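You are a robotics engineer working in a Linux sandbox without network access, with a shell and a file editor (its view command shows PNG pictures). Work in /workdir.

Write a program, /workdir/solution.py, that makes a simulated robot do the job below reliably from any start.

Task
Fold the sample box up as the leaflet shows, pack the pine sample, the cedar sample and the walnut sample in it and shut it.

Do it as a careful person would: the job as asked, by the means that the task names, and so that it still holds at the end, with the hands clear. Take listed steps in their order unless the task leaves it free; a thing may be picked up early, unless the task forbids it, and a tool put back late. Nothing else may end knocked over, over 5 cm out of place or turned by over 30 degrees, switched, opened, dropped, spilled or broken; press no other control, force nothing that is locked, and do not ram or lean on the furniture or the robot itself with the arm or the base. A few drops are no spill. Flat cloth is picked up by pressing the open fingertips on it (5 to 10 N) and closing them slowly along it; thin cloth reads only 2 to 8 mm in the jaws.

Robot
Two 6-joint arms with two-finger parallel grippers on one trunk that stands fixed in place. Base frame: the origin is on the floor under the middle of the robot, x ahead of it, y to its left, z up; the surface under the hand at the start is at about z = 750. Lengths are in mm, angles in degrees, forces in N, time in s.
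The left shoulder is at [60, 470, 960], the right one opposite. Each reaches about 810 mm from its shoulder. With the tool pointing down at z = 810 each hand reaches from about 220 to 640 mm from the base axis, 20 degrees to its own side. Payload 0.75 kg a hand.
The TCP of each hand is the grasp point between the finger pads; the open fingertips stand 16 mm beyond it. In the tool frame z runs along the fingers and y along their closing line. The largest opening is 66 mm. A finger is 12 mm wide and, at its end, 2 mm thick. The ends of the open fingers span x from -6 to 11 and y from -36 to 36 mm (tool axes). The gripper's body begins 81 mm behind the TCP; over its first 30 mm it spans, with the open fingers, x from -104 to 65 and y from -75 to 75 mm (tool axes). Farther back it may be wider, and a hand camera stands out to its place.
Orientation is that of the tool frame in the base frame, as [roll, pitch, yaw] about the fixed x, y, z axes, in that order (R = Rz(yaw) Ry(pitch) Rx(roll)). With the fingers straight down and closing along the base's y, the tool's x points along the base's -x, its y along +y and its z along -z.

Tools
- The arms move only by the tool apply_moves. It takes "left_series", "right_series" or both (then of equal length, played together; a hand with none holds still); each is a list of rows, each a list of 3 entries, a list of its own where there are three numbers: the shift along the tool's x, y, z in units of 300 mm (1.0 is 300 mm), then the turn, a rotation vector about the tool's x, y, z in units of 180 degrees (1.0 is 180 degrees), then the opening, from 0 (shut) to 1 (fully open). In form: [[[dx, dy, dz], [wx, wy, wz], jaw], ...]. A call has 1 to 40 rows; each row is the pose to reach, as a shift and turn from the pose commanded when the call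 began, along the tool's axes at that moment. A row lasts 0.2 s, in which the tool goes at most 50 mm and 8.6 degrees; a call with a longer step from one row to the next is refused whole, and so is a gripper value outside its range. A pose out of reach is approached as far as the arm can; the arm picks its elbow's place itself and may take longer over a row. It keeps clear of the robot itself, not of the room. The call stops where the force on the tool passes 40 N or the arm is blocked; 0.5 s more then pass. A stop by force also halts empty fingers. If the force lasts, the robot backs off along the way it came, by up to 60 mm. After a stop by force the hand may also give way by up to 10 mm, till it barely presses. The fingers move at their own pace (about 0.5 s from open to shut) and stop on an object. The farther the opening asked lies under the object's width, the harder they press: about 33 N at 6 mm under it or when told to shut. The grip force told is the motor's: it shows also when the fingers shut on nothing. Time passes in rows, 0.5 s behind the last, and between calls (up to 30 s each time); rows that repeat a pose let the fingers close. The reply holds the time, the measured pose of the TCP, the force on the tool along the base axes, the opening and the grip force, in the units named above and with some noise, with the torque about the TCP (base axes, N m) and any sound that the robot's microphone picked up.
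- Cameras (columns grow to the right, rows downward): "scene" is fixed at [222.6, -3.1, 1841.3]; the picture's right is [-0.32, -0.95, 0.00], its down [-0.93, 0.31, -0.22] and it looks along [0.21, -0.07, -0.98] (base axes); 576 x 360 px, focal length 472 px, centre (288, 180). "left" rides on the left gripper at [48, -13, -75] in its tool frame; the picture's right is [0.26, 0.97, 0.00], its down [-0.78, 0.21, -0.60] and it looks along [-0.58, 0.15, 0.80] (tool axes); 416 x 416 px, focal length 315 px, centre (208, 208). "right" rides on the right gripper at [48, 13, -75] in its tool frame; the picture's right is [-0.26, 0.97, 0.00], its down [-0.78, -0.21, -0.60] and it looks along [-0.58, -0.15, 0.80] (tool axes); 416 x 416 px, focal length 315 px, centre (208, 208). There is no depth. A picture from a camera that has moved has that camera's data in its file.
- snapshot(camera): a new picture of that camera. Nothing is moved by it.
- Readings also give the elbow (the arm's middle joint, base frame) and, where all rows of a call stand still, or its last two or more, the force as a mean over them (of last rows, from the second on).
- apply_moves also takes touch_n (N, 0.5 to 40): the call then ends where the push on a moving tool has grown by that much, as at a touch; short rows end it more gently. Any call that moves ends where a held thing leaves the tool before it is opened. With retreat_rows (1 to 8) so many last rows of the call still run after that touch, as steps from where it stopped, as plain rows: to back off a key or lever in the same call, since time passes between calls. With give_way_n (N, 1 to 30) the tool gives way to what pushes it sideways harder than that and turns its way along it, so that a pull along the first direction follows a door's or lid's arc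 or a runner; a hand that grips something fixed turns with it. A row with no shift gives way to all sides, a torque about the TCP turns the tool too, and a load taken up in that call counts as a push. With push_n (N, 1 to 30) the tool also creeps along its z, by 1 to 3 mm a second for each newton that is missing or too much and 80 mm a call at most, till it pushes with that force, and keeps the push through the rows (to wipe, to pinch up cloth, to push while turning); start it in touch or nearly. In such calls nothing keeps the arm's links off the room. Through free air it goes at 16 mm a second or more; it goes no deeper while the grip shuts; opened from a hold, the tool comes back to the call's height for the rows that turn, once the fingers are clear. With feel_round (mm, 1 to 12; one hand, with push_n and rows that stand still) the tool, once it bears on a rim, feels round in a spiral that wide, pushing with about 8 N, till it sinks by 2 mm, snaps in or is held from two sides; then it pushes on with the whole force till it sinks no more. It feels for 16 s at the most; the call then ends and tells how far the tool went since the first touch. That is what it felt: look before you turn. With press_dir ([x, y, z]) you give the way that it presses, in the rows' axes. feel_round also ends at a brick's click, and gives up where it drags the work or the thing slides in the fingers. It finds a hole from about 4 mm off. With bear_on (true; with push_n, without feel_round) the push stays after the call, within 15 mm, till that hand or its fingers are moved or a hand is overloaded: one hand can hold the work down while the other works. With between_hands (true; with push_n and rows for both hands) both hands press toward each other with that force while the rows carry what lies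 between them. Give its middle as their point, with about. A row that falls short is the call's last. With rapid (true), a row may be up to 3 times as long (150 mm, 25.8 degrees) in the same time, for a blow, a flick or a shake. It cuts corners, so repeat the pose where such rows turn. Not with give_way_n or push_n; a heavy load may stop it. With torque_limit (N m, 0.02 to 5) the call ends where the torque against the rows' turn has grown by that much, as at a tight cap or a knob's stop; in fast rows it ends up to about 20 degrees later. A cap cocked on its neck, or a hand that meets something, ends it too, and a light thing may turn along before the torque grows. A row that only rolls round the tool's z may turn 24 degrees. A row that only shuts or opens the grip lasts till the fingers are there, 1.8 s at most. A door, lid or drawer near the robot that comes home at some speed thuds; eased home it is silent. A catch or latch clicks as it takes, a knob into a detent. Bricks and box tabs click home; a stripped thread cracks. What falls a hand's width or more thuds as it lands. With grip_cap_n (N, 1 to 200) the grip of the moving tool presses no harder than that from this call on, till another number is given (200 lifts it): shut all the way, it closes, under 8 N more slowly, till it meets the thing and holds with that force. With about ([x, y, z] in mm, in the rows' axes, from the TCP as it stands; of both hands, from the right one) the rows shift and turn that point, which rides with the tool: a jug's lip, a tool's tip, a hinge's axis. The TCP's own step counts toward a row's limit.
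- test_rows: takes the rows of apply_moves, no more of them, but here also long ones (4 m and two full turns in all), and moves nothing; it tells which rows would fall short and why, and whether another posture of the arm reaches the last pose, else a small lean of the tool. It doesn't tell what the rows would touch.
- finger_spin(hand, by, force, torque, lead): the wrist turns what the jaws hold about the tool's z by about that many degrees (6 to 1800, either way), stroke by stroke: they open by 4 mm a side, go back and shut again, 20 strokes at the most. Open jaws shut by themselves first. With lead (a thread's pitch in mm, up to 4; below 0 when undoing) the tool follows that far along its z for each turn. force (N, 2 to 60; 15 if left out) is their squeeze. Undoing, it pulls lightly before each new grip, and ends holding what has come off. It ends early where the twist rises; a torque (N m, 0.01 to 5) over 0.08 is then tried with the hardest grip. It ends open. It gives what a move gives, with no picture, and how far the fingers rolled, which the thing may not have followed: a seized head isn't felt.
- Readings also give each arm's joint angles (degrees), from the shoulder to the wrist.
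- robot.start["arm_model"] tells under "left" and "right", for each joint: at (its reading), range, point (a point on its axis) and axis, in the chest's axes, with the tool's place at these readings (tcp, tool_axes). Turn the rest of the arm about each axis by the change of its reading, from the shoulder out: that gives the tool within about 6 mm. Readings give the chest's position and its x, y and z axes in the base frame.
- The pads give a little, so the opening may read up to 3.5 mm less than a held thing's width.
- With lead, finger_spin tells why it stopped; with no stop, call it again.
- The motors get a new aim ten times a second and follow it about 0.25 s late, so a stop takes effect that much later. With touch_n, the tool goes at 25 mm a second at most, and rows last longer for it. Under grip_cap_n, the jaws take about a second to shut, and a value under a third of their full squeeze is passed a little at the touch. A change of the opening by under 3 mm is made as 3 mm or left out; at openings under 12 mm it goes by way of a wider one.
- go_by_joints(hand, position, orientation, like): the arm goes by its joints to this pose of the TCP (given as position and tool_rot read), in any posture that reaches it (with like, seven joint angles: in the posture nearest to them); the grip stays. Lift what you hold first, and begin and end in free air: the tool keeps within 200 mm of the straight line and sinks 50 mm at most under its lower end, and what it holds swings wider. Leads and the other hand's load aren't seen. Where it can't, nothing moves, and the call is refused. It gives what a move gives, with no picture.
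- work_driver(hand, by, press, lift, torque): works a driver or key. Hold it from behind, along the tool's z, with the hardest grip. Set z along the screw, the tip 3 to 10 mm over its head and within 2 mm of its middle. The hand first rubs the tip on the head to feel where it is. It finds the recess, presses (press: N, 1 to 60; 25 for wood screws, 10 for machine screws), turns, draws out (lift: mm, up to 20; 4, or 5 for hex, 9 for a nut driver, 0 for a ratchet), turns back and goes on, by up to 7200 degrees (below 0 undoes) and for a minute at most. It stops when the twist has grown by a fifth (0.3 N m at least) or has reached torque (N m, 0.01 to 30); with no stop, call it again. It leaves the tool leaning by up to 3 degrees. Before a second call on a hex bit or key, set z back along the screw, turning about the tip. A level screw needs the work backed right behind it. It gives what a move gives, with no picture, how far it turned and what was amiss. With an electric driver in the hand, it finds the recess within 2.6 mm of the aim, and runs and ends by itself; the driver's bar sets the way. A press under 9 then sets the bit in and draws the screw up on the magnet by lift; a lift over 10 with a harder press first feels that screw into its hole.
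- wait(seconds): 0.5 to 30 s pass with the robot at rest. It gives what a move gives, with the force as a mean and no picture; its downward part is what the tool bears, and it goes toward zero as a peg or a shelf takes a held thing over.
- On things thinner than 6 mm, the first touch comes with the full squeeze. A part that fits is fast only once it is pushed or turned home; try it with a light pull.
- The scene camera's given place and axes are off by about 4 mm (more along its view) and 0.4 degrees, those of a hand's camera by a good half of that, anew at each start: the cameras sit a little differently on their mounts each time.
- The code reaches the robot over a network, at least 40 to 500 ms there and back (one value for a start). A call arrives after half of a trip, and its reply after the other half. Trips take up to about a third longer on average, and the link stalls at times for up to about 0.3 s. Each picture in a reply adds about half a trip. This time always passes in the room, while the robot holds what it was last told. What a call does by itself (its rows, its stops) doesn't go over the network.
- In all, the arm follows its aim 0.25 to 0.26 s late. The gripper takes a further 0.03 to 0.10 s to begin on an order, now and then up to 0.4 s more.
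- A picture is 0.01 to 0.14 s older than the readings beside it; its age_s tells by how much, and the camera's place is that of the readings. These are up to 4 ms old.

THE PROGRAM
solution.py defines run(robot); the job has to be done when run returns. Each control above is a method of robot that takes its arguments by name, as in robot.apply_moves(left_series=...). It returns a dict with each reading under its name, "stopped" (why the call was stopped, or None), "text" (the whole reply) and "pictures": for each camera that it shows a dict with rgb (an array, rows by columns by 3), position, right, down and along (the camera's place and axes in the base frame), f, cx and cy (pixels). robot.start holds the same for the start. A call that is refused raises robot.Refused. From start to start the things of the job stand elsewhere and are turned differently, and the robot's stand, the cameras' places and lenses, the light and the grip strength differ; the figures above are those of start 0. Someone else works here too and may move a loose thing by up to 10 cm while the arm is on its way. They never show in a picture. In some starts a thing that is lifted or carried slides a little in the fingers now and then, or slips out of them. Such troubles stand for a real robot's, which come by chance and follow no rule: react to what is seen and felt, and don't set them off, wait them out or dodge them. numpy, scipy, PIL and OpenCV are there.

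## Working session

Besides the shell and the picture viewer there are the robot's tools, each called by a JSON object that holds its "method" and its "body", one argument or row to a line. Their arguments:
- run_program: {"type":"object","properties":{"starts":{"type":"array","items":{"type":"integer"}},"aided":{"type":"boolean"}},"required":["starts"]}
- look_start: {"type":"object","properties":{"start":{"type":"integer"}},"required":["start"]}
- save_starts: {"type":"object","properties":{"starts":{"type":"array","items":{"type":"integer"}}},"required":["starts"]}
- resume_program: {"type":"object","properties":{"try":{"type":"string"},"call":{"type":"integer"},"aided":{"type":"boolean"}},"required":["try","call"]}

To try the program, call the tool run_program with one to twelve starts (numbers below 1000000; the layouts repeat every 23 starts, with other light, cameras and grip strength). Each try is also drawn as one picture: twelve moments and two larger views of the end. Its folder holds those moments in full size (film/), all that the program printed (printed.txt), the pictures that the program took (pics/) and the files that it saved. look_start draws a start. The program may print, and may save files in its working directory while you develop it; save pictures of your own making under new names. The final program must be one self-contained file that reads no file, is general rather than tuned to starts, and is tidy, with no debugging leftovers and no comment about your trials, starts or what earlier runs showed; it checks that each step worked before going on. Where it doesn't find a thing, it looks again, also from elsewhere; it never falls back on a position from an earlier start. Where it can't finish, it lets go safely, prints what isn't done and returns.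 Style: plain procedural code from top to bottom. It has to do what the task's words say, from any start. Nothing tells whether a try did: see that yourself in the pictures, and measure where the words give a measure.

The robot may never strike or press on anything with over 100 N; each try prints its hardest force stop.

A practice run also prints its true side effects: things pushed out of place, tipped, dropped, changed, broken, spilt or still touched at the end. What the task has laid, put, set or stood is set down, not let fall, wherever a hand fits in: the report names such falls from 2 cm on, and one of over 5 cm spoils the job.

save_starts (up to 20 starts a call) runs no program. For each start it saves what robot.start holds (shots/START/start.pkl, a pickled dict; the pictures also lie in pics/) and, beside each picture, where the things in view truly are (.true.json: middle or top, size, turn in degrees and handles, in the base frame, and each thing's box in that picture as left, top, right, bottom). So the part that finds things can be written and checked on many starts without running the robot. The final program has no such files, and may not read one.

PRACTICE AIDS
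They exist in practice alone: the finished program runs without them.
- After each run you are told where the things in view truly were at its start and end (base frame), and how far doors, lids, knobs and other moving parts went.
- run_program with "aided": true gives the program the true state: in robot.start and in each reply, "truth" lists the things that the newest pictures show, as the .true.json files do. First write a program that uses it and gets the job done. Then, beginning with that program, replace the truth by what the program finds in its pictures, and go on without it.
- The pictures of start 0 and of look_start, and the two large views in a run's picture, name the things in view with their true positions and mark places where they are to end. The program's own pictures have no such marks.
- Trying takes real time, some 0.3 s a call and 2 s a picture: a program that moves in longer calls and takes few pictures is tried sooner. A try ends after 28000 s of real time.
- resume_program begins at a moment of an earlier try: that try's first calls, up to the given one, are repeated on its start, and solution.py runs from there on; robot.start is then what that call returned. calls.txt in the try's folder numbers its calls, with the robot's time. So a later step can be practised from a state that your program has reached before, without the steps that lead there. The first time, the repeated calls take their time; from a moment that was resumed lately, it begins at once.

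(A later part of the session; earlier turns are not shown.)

View /workdir/runs/057_start0/film.png

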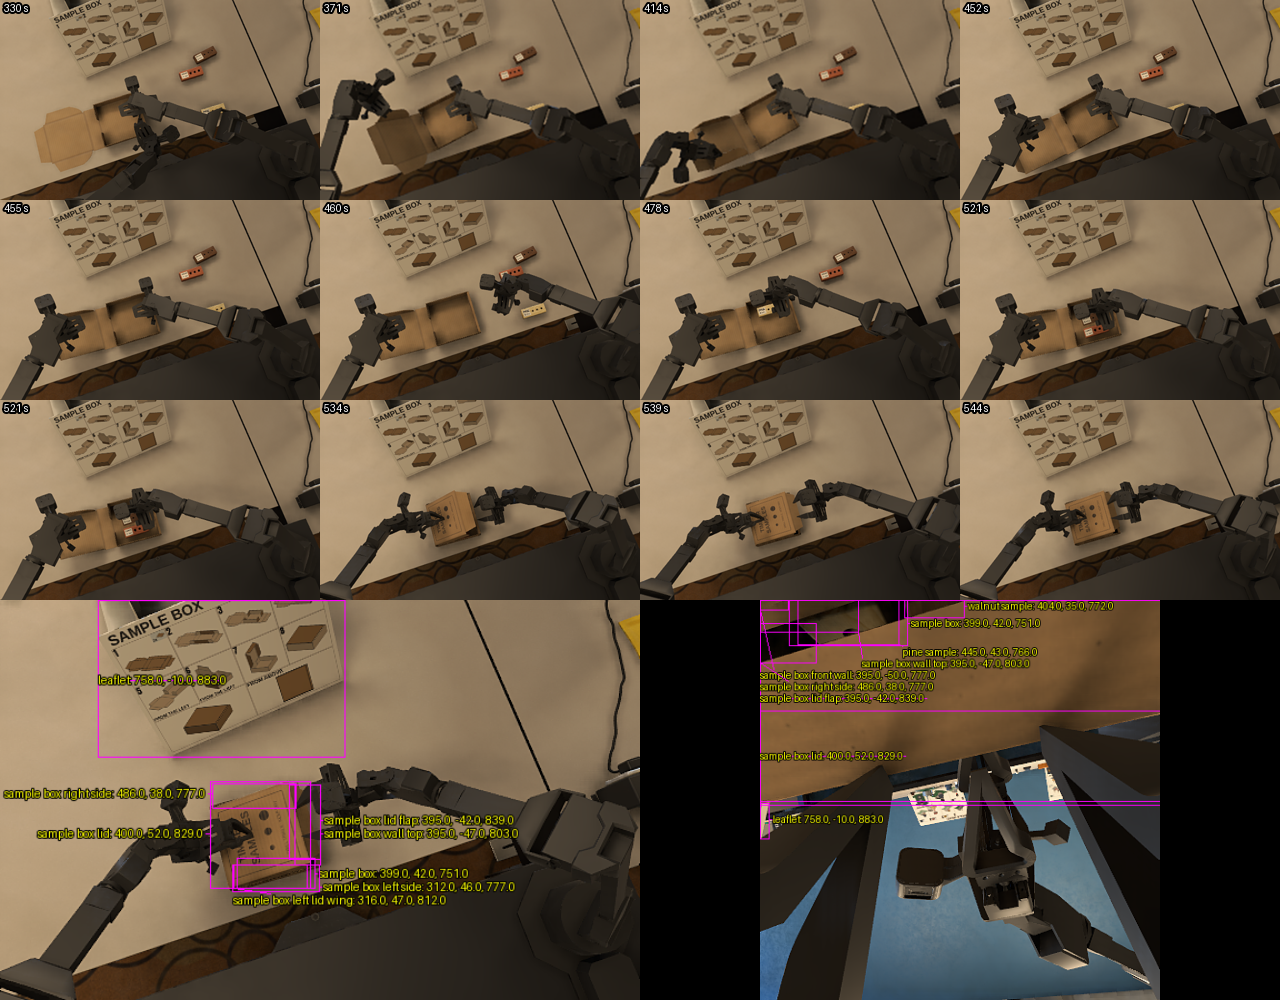

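```bash
cd /workdir; ls; wc -l src/*.py; cat src/10_arm.py
```

```text
body.py
kin.py
lib0.py
mk.py
mont.py
off.py
p.sh
pics
rect.py
runs
shots
showlog.py
sim.py
solution.py
src
start0
tmp
vis.py
  288 src/10_arm.py
   32 src/15_box.py
  162 src/20_see.py
   54 src/30_cal.py
  204 src/40_fold.py
   81 src/50_lid.py
   56 src/60_pack.py
   83 src/dev.py
  960 total
"""Folds the sample box, packs the three wood samples in it and shuts it."""
import re
from types import SimpleNamespace

import cv2
import numpy as np
from scipy import ndimage
from scipy.optimize import least_squares
from scipy.spatial.transform import Rotation

TABLE = 750.0
JOINTS = [0, 1, 3, 4, 5, 6]                              # the readings that belong to real joints
SPRING = np.array([82.0, 250, 220, 30, 70, 21])          # N m / rad
LAG = np.radians([0.24, 0.72, 0.52, 0.2, 0.17, 0.35])      # by which friction keeps each joint behind
SAG = np.radians([0.0, 0.16, 0.13, 0.0, 0.0, 0.0])       # per N m of the arm's own weight
OPENING = 66.0

state = SimpleNamespace(robot=None, reply=None, box=np.array([430.0, 20.0, 0.0]), carrying=False)
hands = {}


class Trouble(Exception):
    """A step did not work."""


# ---------------------------------------------------------------- geometry

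def turn(axis, degrees):
    """Rotation matrix about 'x', 'y' or 'z'."""
    return Rotation.from_euler(axis, degrees, degrees=True).as_matrix()


def spin(vector):
    """Rotation matrix of a rotation vector."""
    return cv2.Rodrigues(np.asarray(vector, float))[0]


def rotvec(matrix):
    return Rotation.from_matrix(matrix).as_rotvec()


def lean(toward, tilt, heading):
    """Tool axes: fingers down, tipped toward an azimuth, with the hand camera looking along the heading."""
    return turn('z', toward) @ turn('y', -tilt) @ turn('z', heading - toward) @ np.diag([-1.0, 1, -1])


def box_frame(box=None):
    x, y, yaw = state.box if box is None else box
    return np.array([x, y, TABLE]), turn('z', yaw)


# ---------------------------------------------------------------- arm model

def forward(hand, q):
    """TCP, tool axes, Jacobian and joint points for the joint angles q."""
    rot, shift, axes, points = np.eye(3), np.zeros(3), [], []
    for axis, point, angle in zip(hand.axes, hand.points, q - hand.zero):
        axes.append(rot @ axis)
        points.append(rot @ point + shift)
        joint = spin(axis * angle)
        shift = shift + rot @ (point - joint @ point)
        rot = rot @ joint
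    axes, points, tcp = np.array(axes), np.array(points), rot @ hand.tcp + shift
    return tcp, rot @ hand.tool, np.vstack([np.cross(axes, tcp - points).T, axes.T]), points


def inverse(hand, tcp, rot, q):
    """Joint angles for a tool pose, found from q on, and what is left of the distance."""
    weight = np.array([1, 1, 1, 200, 200, 200.0])
    for _ in range(60):
        p, r, jacobian, _ = forward(hand, q)
        miss = np.r_[tcp - p, rotvec(rot @ r.T)] * weight
        if np.linalg.norm(miss) < 0.02:
            break
        jacobian = jacobian * weight[:, None]
        step = np.linalg.solve(jacobian.T @ jacobian + 4 * np.eye(6), jacobian.T @ miss)
        q = q + step * min(1, 0.3 / np.abs(step).max())
    return q, np.linalg.norm(miss)


def own_weight(hand, q):
    """Torque of the arm's weight at each joint, in N m."""
    tcp, rot, jacobian, p = forward(hand, q)
    torque = np.zeros(6)
    for centre, mass, last in ((0.4 * p[1] + 0.6 * p[2], 0.8, 1), (0.6 * p[2] + 0.4 * p[4], 0.35, 2),
                               (0.15 * p[2] + 0.85 * p[4], 0.4, 3), (tcp - 125 * rot[:, 2], 0.8, 5)):
        moments = np.cross(centre - p[:last + 1], [0, 0, -9.81e-3 * mass])
        torque[:last + 1] += (moments * jacobian[3:, :last + 1].T).sum(1)
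    return torque


def make_hand(name, start):
    model, chest = start['arm_model'][name], np.array([0, 0, 960.0])
    axes = np.array(model['axis'])[JOINTS]
    u, _, v = np.linalg.svd(np.array(model['tool_axes']).T)
    return SimpleNamespace(
        name=name, sign=1 if name == 'left' else -1, zero=np.radians(model['at'])[JOINTS],
        axes=axes / np.linalg.norm(axes, axis=1)[:, None], points=np.array(model['point'])[JOINTS] + chest,
        tcp=np.array(model['tcp']) + chest, tool=u @ v, limits=np.radians(model['range'])[JOINTS],
        offset=np.zeros(6), mount=np.zeros(6), bias=np.zeros(6), drag=np.zeros(6), order=None, aim=None)


def read_pose(hand):
    rot = Rotation.from_euler('xyz', state.reply[hand.name + '_tool_rot'], degrees=True).as_matrix()
    return np.array(state.reply[hand.name + '_position'], float), rot


def read_joints(hand):
    return inverse(hand, *read_pose(hand), np.radians(state.reply[hand.name + '_joint angles'])[JOINTS])[0]


def fingertip(jaw, finger):
    """The end of a finger in tool axes; finger is -1 or 1, or 0 for the point between the two."""
    return np.array([2.8, finger * jaw * OPENING / 2, 16.0])


def tip_now(hand, finger=0):
    """Where a fingertip truly is, in the box's frame."""
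    tcp, rot, _, _ = forward(hand, read_joints(hand) + hand.offset)
    origin, axes = box_frame()
    return (tcp + rot @ fingertip(state.reply[hand.name + '_width'] / OPENING, finger) - origin) @ axes


# ---------------------------------------------------------------- motion

def room_aim(tip, rot, jaw=0.0, finger=0, push=(0, 0, 0), shut=False):
    """A place for a fingertip, with the force that it is to exert there, in the robot's base frame.

    With shut, the jaws are told to close fully, and jaw is the opening at which the work will stop them.
    """
    return SimpleNamespace(tip=np.array(tip, float), rot=rot, jaw=jaw, finger=finger, push=np.array(push, float),
                           shut=shut)


def aim(tip, rot, jaw=0.0, finger=0, push=(0, 0, 0), shut=False, box=None):
    """The same, given in the box's frame."""
    origin, axes = box_frame(box)
    return room_aim(origin + axes @ tip, axes @ rot, jaw, finger, axes @ push, shut)


def tip_of(goal, finger):
    return goal.tip + goal.rot @ (fingertip(goal.jaw, finger) - fingertip(goal.jaw, goal.finger))


def between(a, b, share):
    start = tip_of(a, b.finger)
    return room_aim(start + (b.tip - start) * share, a.rot @ spin(rotvec(a.rot.T @ b.rot) * share),
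                    a.jaw + (b.jaw - a.jaw) * share, b.finger, a.push + (b.push - a.push) * share, b.shut)


def joints_for(hand, goal, q):
    """The joint readings at which the hand truly is at the goal."""
    q, miss = inverse(hand, goal.tip - goal.rot @ fingertip(goal.jaw, goal.finger), goal.rot, q + hand.offset)
    if miss > 1:
        raise Trouble('a pose is out of the %s arm\'s reach' % hand.name)
    return q - hand.offset


def order_for(hand, goal, q):
    """The pose to command so that the soft arm, against its weight and friction, rests at q and pushes as asked."""
    jacobian = forward(hand, q)[2]
    lever = goal.rot @ fingertip(goal.jaw, goal.finger)
    torque = (jacobian[:3].T @ goal.push + jacobian[3:].T @ np.cross(lever, goal.push)) / 1000
    return forward(hand, q + torque / SPRING - SAG * own_weight(hand, q) + LAG * hand.drag + hand.bias)[:2]


def adopt_aim(hand):
    """Takes the measured pose as the aim from which the next move begins."""
    tcp, rot, _, _ = forward(hand, read_joints(hand) + hand.offset)
    old = hand.aim or room_aim(tcp, rot, 1.0)
    hand.aim = room_aim(tcp + rot @ fingertip(old.jaw, 0), rot, old.jaw, 0, old.push, old.shut)


def holding_order(hand):
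    """The commanded pose after a stop: the one that just bears the arm's weight where it is."""
    q = read_joints(hand)
    return forward(hand, q - SAG * own_weight(hand, q))[:2]


def adopt_pose(hand):
    adopt_aim(hand)
    hand.order, hand.aim.push = holding_order(hand), np.zeros(3)


def move(step=30.0, swing=6.5, rest=0, left=None, right=None, **options):
    """Takes one or both hands through their aims, by at most step mm and swing degrees a row."""
    paths = {name: list(path) if isinstance(path, (list, tuple)) else [path]
             for name, path in (('left', left), ('right', right)) if path is not None}
    goals = {name: [hands[name].aim] for name in paths}
    for i in range(max(len(path) for path in paths.values())):
        legs = {name: (goals[name][-1], path[min(i, len(path) - 1)]) for name, path in paths.items()}
        count = max(max(np.linalg.norm(b.tip - tip_of(a, b.finger)) / step, np.linalg.norm(b.push - a.push) / 6,
                        np.degrees(np.linalg.norm(rotvec(a.rot.T @ b.rot))) / swing, 1) for a, b in legs.values())
        count = int(np.ceil(count - 1e-6))
        for name, (a, b) in legs.items():
            goals[name] += [between(a, b, k / count) for k in range(1, count + 1)]
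    rows = {}
    for name in paths:
        hand, q = hands[name], read_joints(hands[name])
        rows[name] = []
        for goal in goals[name][1:] + goals[name][-1:] * rest:
            q, before = joints_for(hand, goal, q), q
            hand.drag = np.clip(hand.drag + (q - before) / np.radians(0.15), -1, 1)
            hand.bias *= np.exp(-np.abs(q - before) / np.radians(12))
            rows[name].append((order_for(hand, goal, q), goal))
    send(rows, **options)


def send(rows, **options):
    """Plays rows of (commanded pose, aim), 40 to a call. Card that slides out between the fingers doesn't end them."""
    while any(rows.values()):
        series = {}
        for name, part in rows.items():
            p0, r0 = hands[name].order
            series[name + '_series'] = [[list((p - p0) @ r0 / 300), list(rotvec(r0.T @ r) / np.pi),
                                         0.0 if goal.shut else float(goal.jaw)] for (p, r), goal in part[:40]]
        try:
            state.reply = state.robot.apply_moves(**series, **options, **({'rapid': True} if too_long(series) else {}))
        except state.robot.Refused as refusal:
            raise Trouble('a move was refused: %s' % refusal)
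        for name, part in rows.items():
            hands[name].order, hands[name].aim = part[:40][-1]
        trace(rows)
        stop, played = state.reply['stopped'], 40
        if stop and 'left the tool' in stop and not state.carrying:
            count = max(len(part) for part in rows.values())
            played = min(int(re.search(r'row (\d+)', state.reply['text']).group(1)), count - 1)
            for name, hand in hands.items():
                rows.setdefault(name, [(hand.order, hand.aim)] * count)
                hand.order = holding_order(hand)
        elif stop:
            for hand in hands.values():
                adopt_pose(hand)
            raise Trouble('a move was stopped: %s' % stop)
        for name in rows:
            if name + ' hand out of reach' in state.reply['text']:
                adopt_pose(hands[name])
                raise Trouble('the %s hand fell short of a pose' % name)
        rows = {name: part[played:] for name, part in rows.items()}


def too_long(series):
    for rows in series.values():
        shifts = np.diff([[0, 0, 0]] + [row[0] for row in rows], axis=0) * 300
        turns = Rotation.from_rotvec(np.array([[0, 0, 0]] + [row[1] for row in rows]) * np.pi)
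        if np.linalg.norm(shifts, axis=1).max() > 49 or np.degrees((turns[:-1].inv() * turns[1:]).magnitude()).max() > 8.5:
            return True
    return False


def settle(*names, within=1.5, tries=4):
    """In free air, corrects the hands until their fingertips are where they were aimed."""
    for _ in range(tries):
        todo = {}
        for name in names:
            hand, q = hands[name], read_joints(hands[name])
            miss = joints_for(hand, hand.aim, q) - q
            if np.linalg.norm(forward(hand, q)[2][:3] @ miss) > within:
                hand.bias += miss * np.where(miss * hand.drag > 0, 0.9, 0.3)
                todo[name] = hand.aim
        if not todo:
            break
        move(**todo)


def posture(hand, goal):
    """The joint readings for a goal with the elbow up and the wrist unwound."""
    facing = np.arctan2(hand.sign * 470 - goal.tip[1], goal.tip[0] - 60) * hand.sign
    heading = np.arctan2(-goal.rot[1, 0], -goal.rot[0, 0])
    roll = (heading * hand.sign + facing + np.pi) % (2 * np.pi) - np.pi
    return joints_for(hand, goal, np.array([facing, 0.4, 1.5, 0, 1.2, roll]))


def travel(name, goal):
    """Goes by the joints, through free air; this also tells the program which pose is commanded."""
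    hand = hands[name]
    q = posture(hand, goal)
    hand.drag, hand.bias = np.sign(q - read_joints(hand)), np.zeros(6)
    tcp, rot = order_for(hand, goal, q)
    try:
        state.reply = state.robot.go_by_joints(
            hand=name, position=list(tcp), orientation=list(Rotation.from_matrix(rot).as_euler('xyz', degrees=True)),
            like=list(np.degrees(np.insert(q, 2, 0))))
    except state.robot.Refused as refusal:
        raise Trouble('a move was refused: %s' % refusal)
    hand.order, hand.aim = (tcp, rot), goal
    trace({name: 0})
```

```bash
cd /workdir; cat src/15_box.py src/20_see.py src/30_cal.py
```

```text
# ---------------------------------------------------------------- the box

# panel: (the panel that it hangs on, the direction in which it lies when flat, how far out its crease runs)
PANELS = {
    'far side': ('floor', 0, 86.5), 'near side': ('floor', 180, 86.5),
    'far front ear': ('far side', -90, 88), 'near front ear': ('near side', -90, 88),
    'far back ear': ('far side', 90, 88), 'near back ear': ('near side', 90, 88),
    'front wall': ('floor', -90, 91.5), 'wall top': ('front wall', -90, 142.6), 'inner wall': ('wall top', -90, 149.5),
    'back wall': ('floor', 90, 91.5), 'lid': ('back wall', 90, 142.6), 'flap': ('lid', 90, 316),
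    'far wing': ('lid', 0, 81.6), 'near wing': ('lid', 180, 81.6)}
folds = dict.fromkeys(PANELS, 0.0)


def panel_frame(panel, angles=None):
    """The shift and turn that take a panel's points from the flat blank to their place in the box's frame."""
    if panel == 'floor':
        return np.zeros(3), np.eye(3)
    angles = folds if angles is None else angles
    parent, outward, distance = PANELS[panel]
    out = turn('z', outward)[:, 0]
    hinge, fold = out * distance + [0, 0, 1.5], spin(np.cross(out, [0, 0, 1]) * np.radians(angles[panel]))
    origin, axes = panel_frame(parent, angles)
    return origin + axes @ (hinge - fold @ hinge), axes @ fold


def on_panel(panel, point, angle=None):
    """Where a point of the flat blank is; angle, a number for this panel or a dict for several, overrides the folds."""
    changes = angle if isinstance(angle, dict) else {} if angle is None else {panel: angle}
    origin, axes = panel_frame(panel, {**folds, **changes})
    return origin + np.asarray(point, float) @ axes.T

# ---------------------------------------------------------------- pictures of the flat blank

def mirrored(lines):
    return lines + [((-b[0], b[1]), (-a[0], a[1])) for a, b in lines]


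def along_lines(lines):
    """Points along lines on the blank's upper face, with the normal to the right of each line."""
    points, normals = [], []
    for a, b in np.array(lines, float):
        length = np.linalg.norm(b - a)
        way = (b - a) / length
        for distance in np.linspace(2, length - 2, max(2, int(length / 3))):
            points.append([*(a + way * distance), 3.0])
            normals.append([way[1], -way[0], 0.0])
    return np.array(points), np.array(normals)


HALF_OUTLINE = [(0, -198), (81, -198), (83, -149), (88, -147), (126, -147), (135.5, -127), (137.3, -89), (137.3, 89),
                (135.5, 127), (126, 147), (84, 147), (100, 159), (125.2, 195), (125.2, 292), (83, 309), (77, 317),
                (66, 358.5), (0, 358.5)]
OUTLINE = np.array(HALF_OUTLINE + [(-x, y) for x, y in HALF_OUTLINE[::-1]])
RIMS = along_lines(mirrored([
    ((0, -198), (29, -198)), ((33, -201), (64, -201)), ((80.8, -198), (82.8, -150)), ((91, -147), (125, -147)),
    ((125.7, -146.4), (136, -126.3)), ((135.5, -126), (135.5, -91)), ((137.3, -88), (137.3, 88)),
    ((135.5, 91), (135.5, 126)), ((136, 126.3), (125.7, 146.4)), ((125, 146.8), (100, 146.8)),
    ((125.1, 195), (125.1, 292)), ((125.5, 292), (83, 309)), ((76.9, 316.7), (65.9, 358.7)), ((66, 358.5), (0, 358.5))]))
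CREASES = along_lines([((-80, y), (80, y)) for y in (91.6, 142.7, 315.7)] + [((-25, -91.8), (25, -91.8))] + mirrored([
    ((86.4, -85), (86.4, 85)), ((81.8, 150), (81.8, 305)), ((92, 88), (132, 88)), ((92, -87.5), (132, -87.5)),
    ((33, -84.7), (64, -84.7)), ((88.5, -140), (88.5, -95)), ((88.3, 95), (88.3, 140))]))


def take_view(name):
    """A hand camera's picture, as lightness and redness, with what is needed to tell where it was taken from."""
    hand = hands[name]
    picture = state.robot.snapshot(camera=name)['pictures'][name]
    smooth = ndimage.gaussian_filter(picture['rgb'].astype(float), (0.8, 0.8, 0)) + 4
    light = np.log(smooth.sum(2))
    u, _, v = np.linalg.svd(np.array([picture['right'], picture['down'], picture['along']]).T)
    tcp, rot = read_pose(hand)
    return SimpleNamespace(
        hand=hand, q=read_joints(hand), place=(np.array(picture['position']) - tcp) @ rot, axes=rot.T @ u @ v,
        f=picture['f'], centre=np.array([picture['cx'], picture['cy']]) - 0.5, rgb=smooth, light=light,
        red=np.log(smooth[..., 0] / smooth[..., 2]), clear=(light > np.percentile(light, 75) - 0.75).astype(float))


def camera_of(view, box=None, offset=None, mount=None):
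    """The camera's place and axes in the box's frame."""
    offset = view.hand.offset if offset is None else offset
    mount = view.hand.mount if mount is None else mount
    tcp, rot, _, _ = forward(view.hand, view.q + offset)
    origin, axes = box_frame(box)
    return (tcp + rot @ (view.place + mount[:3]) - origin) @ axes, axes.T @ rot @ spin(mount[3:]) @ view.axes


def project(view, camera, points):
    local = (points - camera[0]) @ camera[1]
    return local[..., :2] / np.maximum(local[..., 2:], 1) * view.f + view.centre


def sample(image, pixels):
    return ndimage.map_coordinates(image, [pixels[..., 1], pixels[..., 0]], order=1)


def match_outline(view, camera, span, turns):
    """The shift and turn of the blank, from where it is thought to lie, at which its rim fits the picture best."""
    cell, n = 2.0, int(span / 2)
    xs, ys = np.arange(-230 - span, 230 + span, cell), np.arange(-250 - span, 410 + span, cell)
    grid = np.stack([*np.meshgrid(xs, ys), np.full((len(ys), len(xs)), 2.0)], -1)
    pixels = project(view, camera, grid)
    clear = (sample(ndimage.minimum_filter(view.clear, 5), pixels) > 0.99).astype(np.float32)
    red = sample(view.red, pixels).astype(np.float32)
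    mean = cv2.blur(red * clear, (13, 13)) / (cv2.blur(clear, (13, 13)) + 1e-3)
    contrast = np.clip((red - mean) / 0.06, -1, 1) * clear
    best = (-np.inf, None)
    for yaw in turns:
        inside = np.zeros(clear.shape, np.uint8)
        corners = (OUTLINE @ turn('z', yaw)[:2, :2].T - [xs[0], ys[0]]) / cell
        cv2.fillPoly(inside, [np.int32(corners * 16)], 1, shift=4)
        inside = inside.astype(np.float32)
        score = cv2.matchTemplate(contrast, (inside - cv2.blur(inside, (13, 13)))[n:-n, n:-n], cv2.TM_CCORR)
        row, column = np.unravel_index(score.argmax(), score.shape)
        if score.max() > best[0]:
            best = score.max(), np.array([(column - n) * cell, (row - n) * cell, yaw])
    return best


def find_lines(view, camera, reach):
    """Points of the flat blank's rim and creases, the pixels where they are seen, and the lines' normals there."""
    found = []
    across = np.arange(-reach - 4, reach + 4.01, 0.25)
    for (points, normals), is_rim in ((RIMS, True), (CREASES, False)):
        points = points.copy()
        if is_rim:
            points[((camera[0] - points) * normals).sum(1) > 0, 2] = 0
        pixels = project(view, camera, points[:, None] + normals[:, None] * across[None, :, None])
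        clear = sample(view.clear, pixels)
        profile = ndimage.uniform_filter1d(sample(view.red if is_rim else view.light, pixels), 3, axis=0)
        if is_rim:
            mean = ndimage.uniform_filter1d(profile, 13, axis=1)
            strength = (mean[:, 10:-22] - mean[:, 22:-10]) / 0.08
        else:
            mean = ndimage.uniform_filter1d(profile, 7, axis=1)
            strength = (np.minimum(profile[:, :-32], profile[:, 32:]) - mean[:, 16:-16]) / 0.02
        peak = strength.argmax(1)
        good = (clear.mean(1) > 0.85) & (clear[:, 0] > 0.9) & (clear[:, -1] > 0.9)
        good &= (strength.max(1) > 1) & (peak > 0) & (peak < strength.shape[1] - 1)
        way = project(view, camera, points + np.cross(normals, [0, 0, 1])) - project(view, camera, points)
        way = way[:, ::-1] * [-1, 1] / (np.linalg.norm(way, axis=1)[:, None] + 1e-9)
        found.append((points[good], pixels[np.arange(len(peak)), peak + 16][good], way[good]))
    return [np.concatenate(part) for part in zip(*found)]


def line_misses(view, camera, lines):
    return ((project(view, camera, lines[0]) - lines[1]) * lines[2]).sum(1)


def lock_on_blank(view, span=50, turns=range(-8, 9, 2)):
    """The camera pose, free of the arm's readings, from which the flat blank looks as it does in the view."""
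    camera = camera_of(view)
    x, y, yaw = match_outline(view, camera, span, turns)[1]
    camera = (camera[0] - [x, y, 0]) @ turn('z', yaw), turn('z', -yaw) @ camera[1]
    for reach in (10, 7, 5, 4, 3):
        lines = find_lines(view, camera, reach)

        def misses(change):
            moved = camera[0] + change[:3], spin(change[3:]) @ camera[1]
            return np.r_[line_misses(view, moved, lines), change[:3] * 0.05, change[3:] * 10]
        change = least_squares(misses, np.zeros(6), loss='cauchy', f_scale=reach / 4, x_scale=[3] * 3 + [0.01] * 3).x
        camera = camera[0] + change[:3], spin(change[3:]) @ camera[1]
    view.lines = find_lines(view, camera, 2.5)
    view.fit = np.sum(np.abs(line_misses(view, camera, view.lines)) < 1)
    return camera


def solve_arms(views):
    """Fits the joints' zero errors, the cameras' seats and the blank's place to the lines seen."""
    spread = np.r_[np.radians([0.5, 0.5, 0.5, 3, 1.5, 4]), 1.5, 1.5, 3.5, np.radians([0.25] * 3)]
    start = state.box.copy()

    def parts(x, name):
        values = x[3:15] * spread if name == 'left' else x[15:27] * spread
        return values[:6], values[6:]

    def misses(x):
        return np.concatenate([line_misses(v, camera_of(v, start + x[:3], *parts(x, v.hand.name)), v.lines)
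                               for v in views] + [x[3:] * 3, x[:3] * 0.01])
    x = least_squares(misses, np.zeros(27), loss='soft_l1', f_scale=3).x
    x = least_squares(misses, x, loss='cauchy', f_scale=2).x
    state.box = start + x[:3]
    for name, hand in hands.items():
        hand.offset, hand.mount = parts(x, name)
    return [np.median(np.abs(line_misses(v, camera_of(v), v.lines))) for v in views]


def view_aim(name, target, distance, rot):
    """The aim at which a hand's camera looks at a point of the box from a distance."""
    sign = hands[name].sign
    camera = np.array([*target, 0.0]) - rot @ [-0.58, 0.15 * sign, 0.8] * distance
    return aim(camera + rot @ (fingertip(1, 0) - [48, -13 * sign, -75]), rot, 1.0)


def park(name):
    sign = hands[name].sign
    travel(name, room_aim([330, 430 * sign, 980], lean(0, 0, -20 * sign), 1.0))


def calibrate():
    """Looks at the flat blank with each hand from several postures, and so learns the arms' errors."""
    views = []
    for name, target in (('right', (0, -60)), ('left', (0, 140))):
        sign = hands[name].sign
        for distance, toward, tilt, heading in ((330, -50, 5, -90), (280, 20, 35, -140), (280, 130, 12, -50),
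                                                (300, -50, 5, 0), (280, -110, 35, 40)):
            goal = view_aim(name, target, distance, lean(toward * sign, tilt, heading * sign))
            move(**{name: goal}, step=40, swing=8)
            view = take_view(name)
            lock_on_blank(view)
            print(name, view.fit)
            views.append(view)
        move(**{name: room_aim([330, 400 * sign, 960], lean(0, 0, -20 * sign), 1.0)}, step=40, swing=8)
    print(np.round(solve_arms(views), 2) * 100)
    for view in views:
        view.lines = find_lines(view, camera_of(view), 2.5)
    print(np.round(solve_arms(views), 2) * 100)
    for h in hands.values(): print(np.degrees(h.offset), h.mount[:3], np.degrees(h.mount[3:]), state.box)


def place_from(view, camera):
    """Sets the box's place so that the view, which was matched from the given camera pose, agrees with the arm."""
    seen = camera_of(view)
    yaw = np.degrees(rotvec(seen[1] @ camera[1].T)[2])
    shift = box_frame()[1] @ (seen[0] - turn('z', yaw) @ camera[0])
    start = state.box + [shift[0], shift[1], yaw]
    state.box = least_squares(lambda box: line_misses(view, camera_of(view, box), view.lines), start,
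                              loss='cauchy', f_scale=2).x


def find_flat(name='left'):
    sign = hands[name].sign
    move(**{name: view_aim(name, (0, 60), 290, lean(-50 * sign, 5, -80 * sign))})
    view = take_view(name)
    place_from(view, lock_on_blank(view))
    print('flat', view.fit, state.box, np.median(abs(line_misses(view, camera_of(view), view.lines))).round(2))


def slide(new, press=4, tilt=25):
    rl, rr = lean(-70, 0, -70), lean(70, tilt, 70)
    a, b = (0, 200), (0, -60)
    move(left=aim((*a, 40), rl, 1), right=aim((*b, 40), rr, 1))
    move(left=aim((*a, 3), rl, 1, push=(0, 0, -press)), right=aim((*b, 5), rr, 1, push=(0, 0, -press)), step=10)
    move(left=aim((*a, 3), rl, 1, push=(0, 0, -press), box=new), right=aim((*b, 5), rr, 1, push=(0, 0, -press), box=new), step=6, swing=2)
    state.box = np.array(new, float)
    move(left=aim((*a, 60), rl, 1), right=aim((b[0], b[1] - 20, 60), rr, 1), step=15)
```

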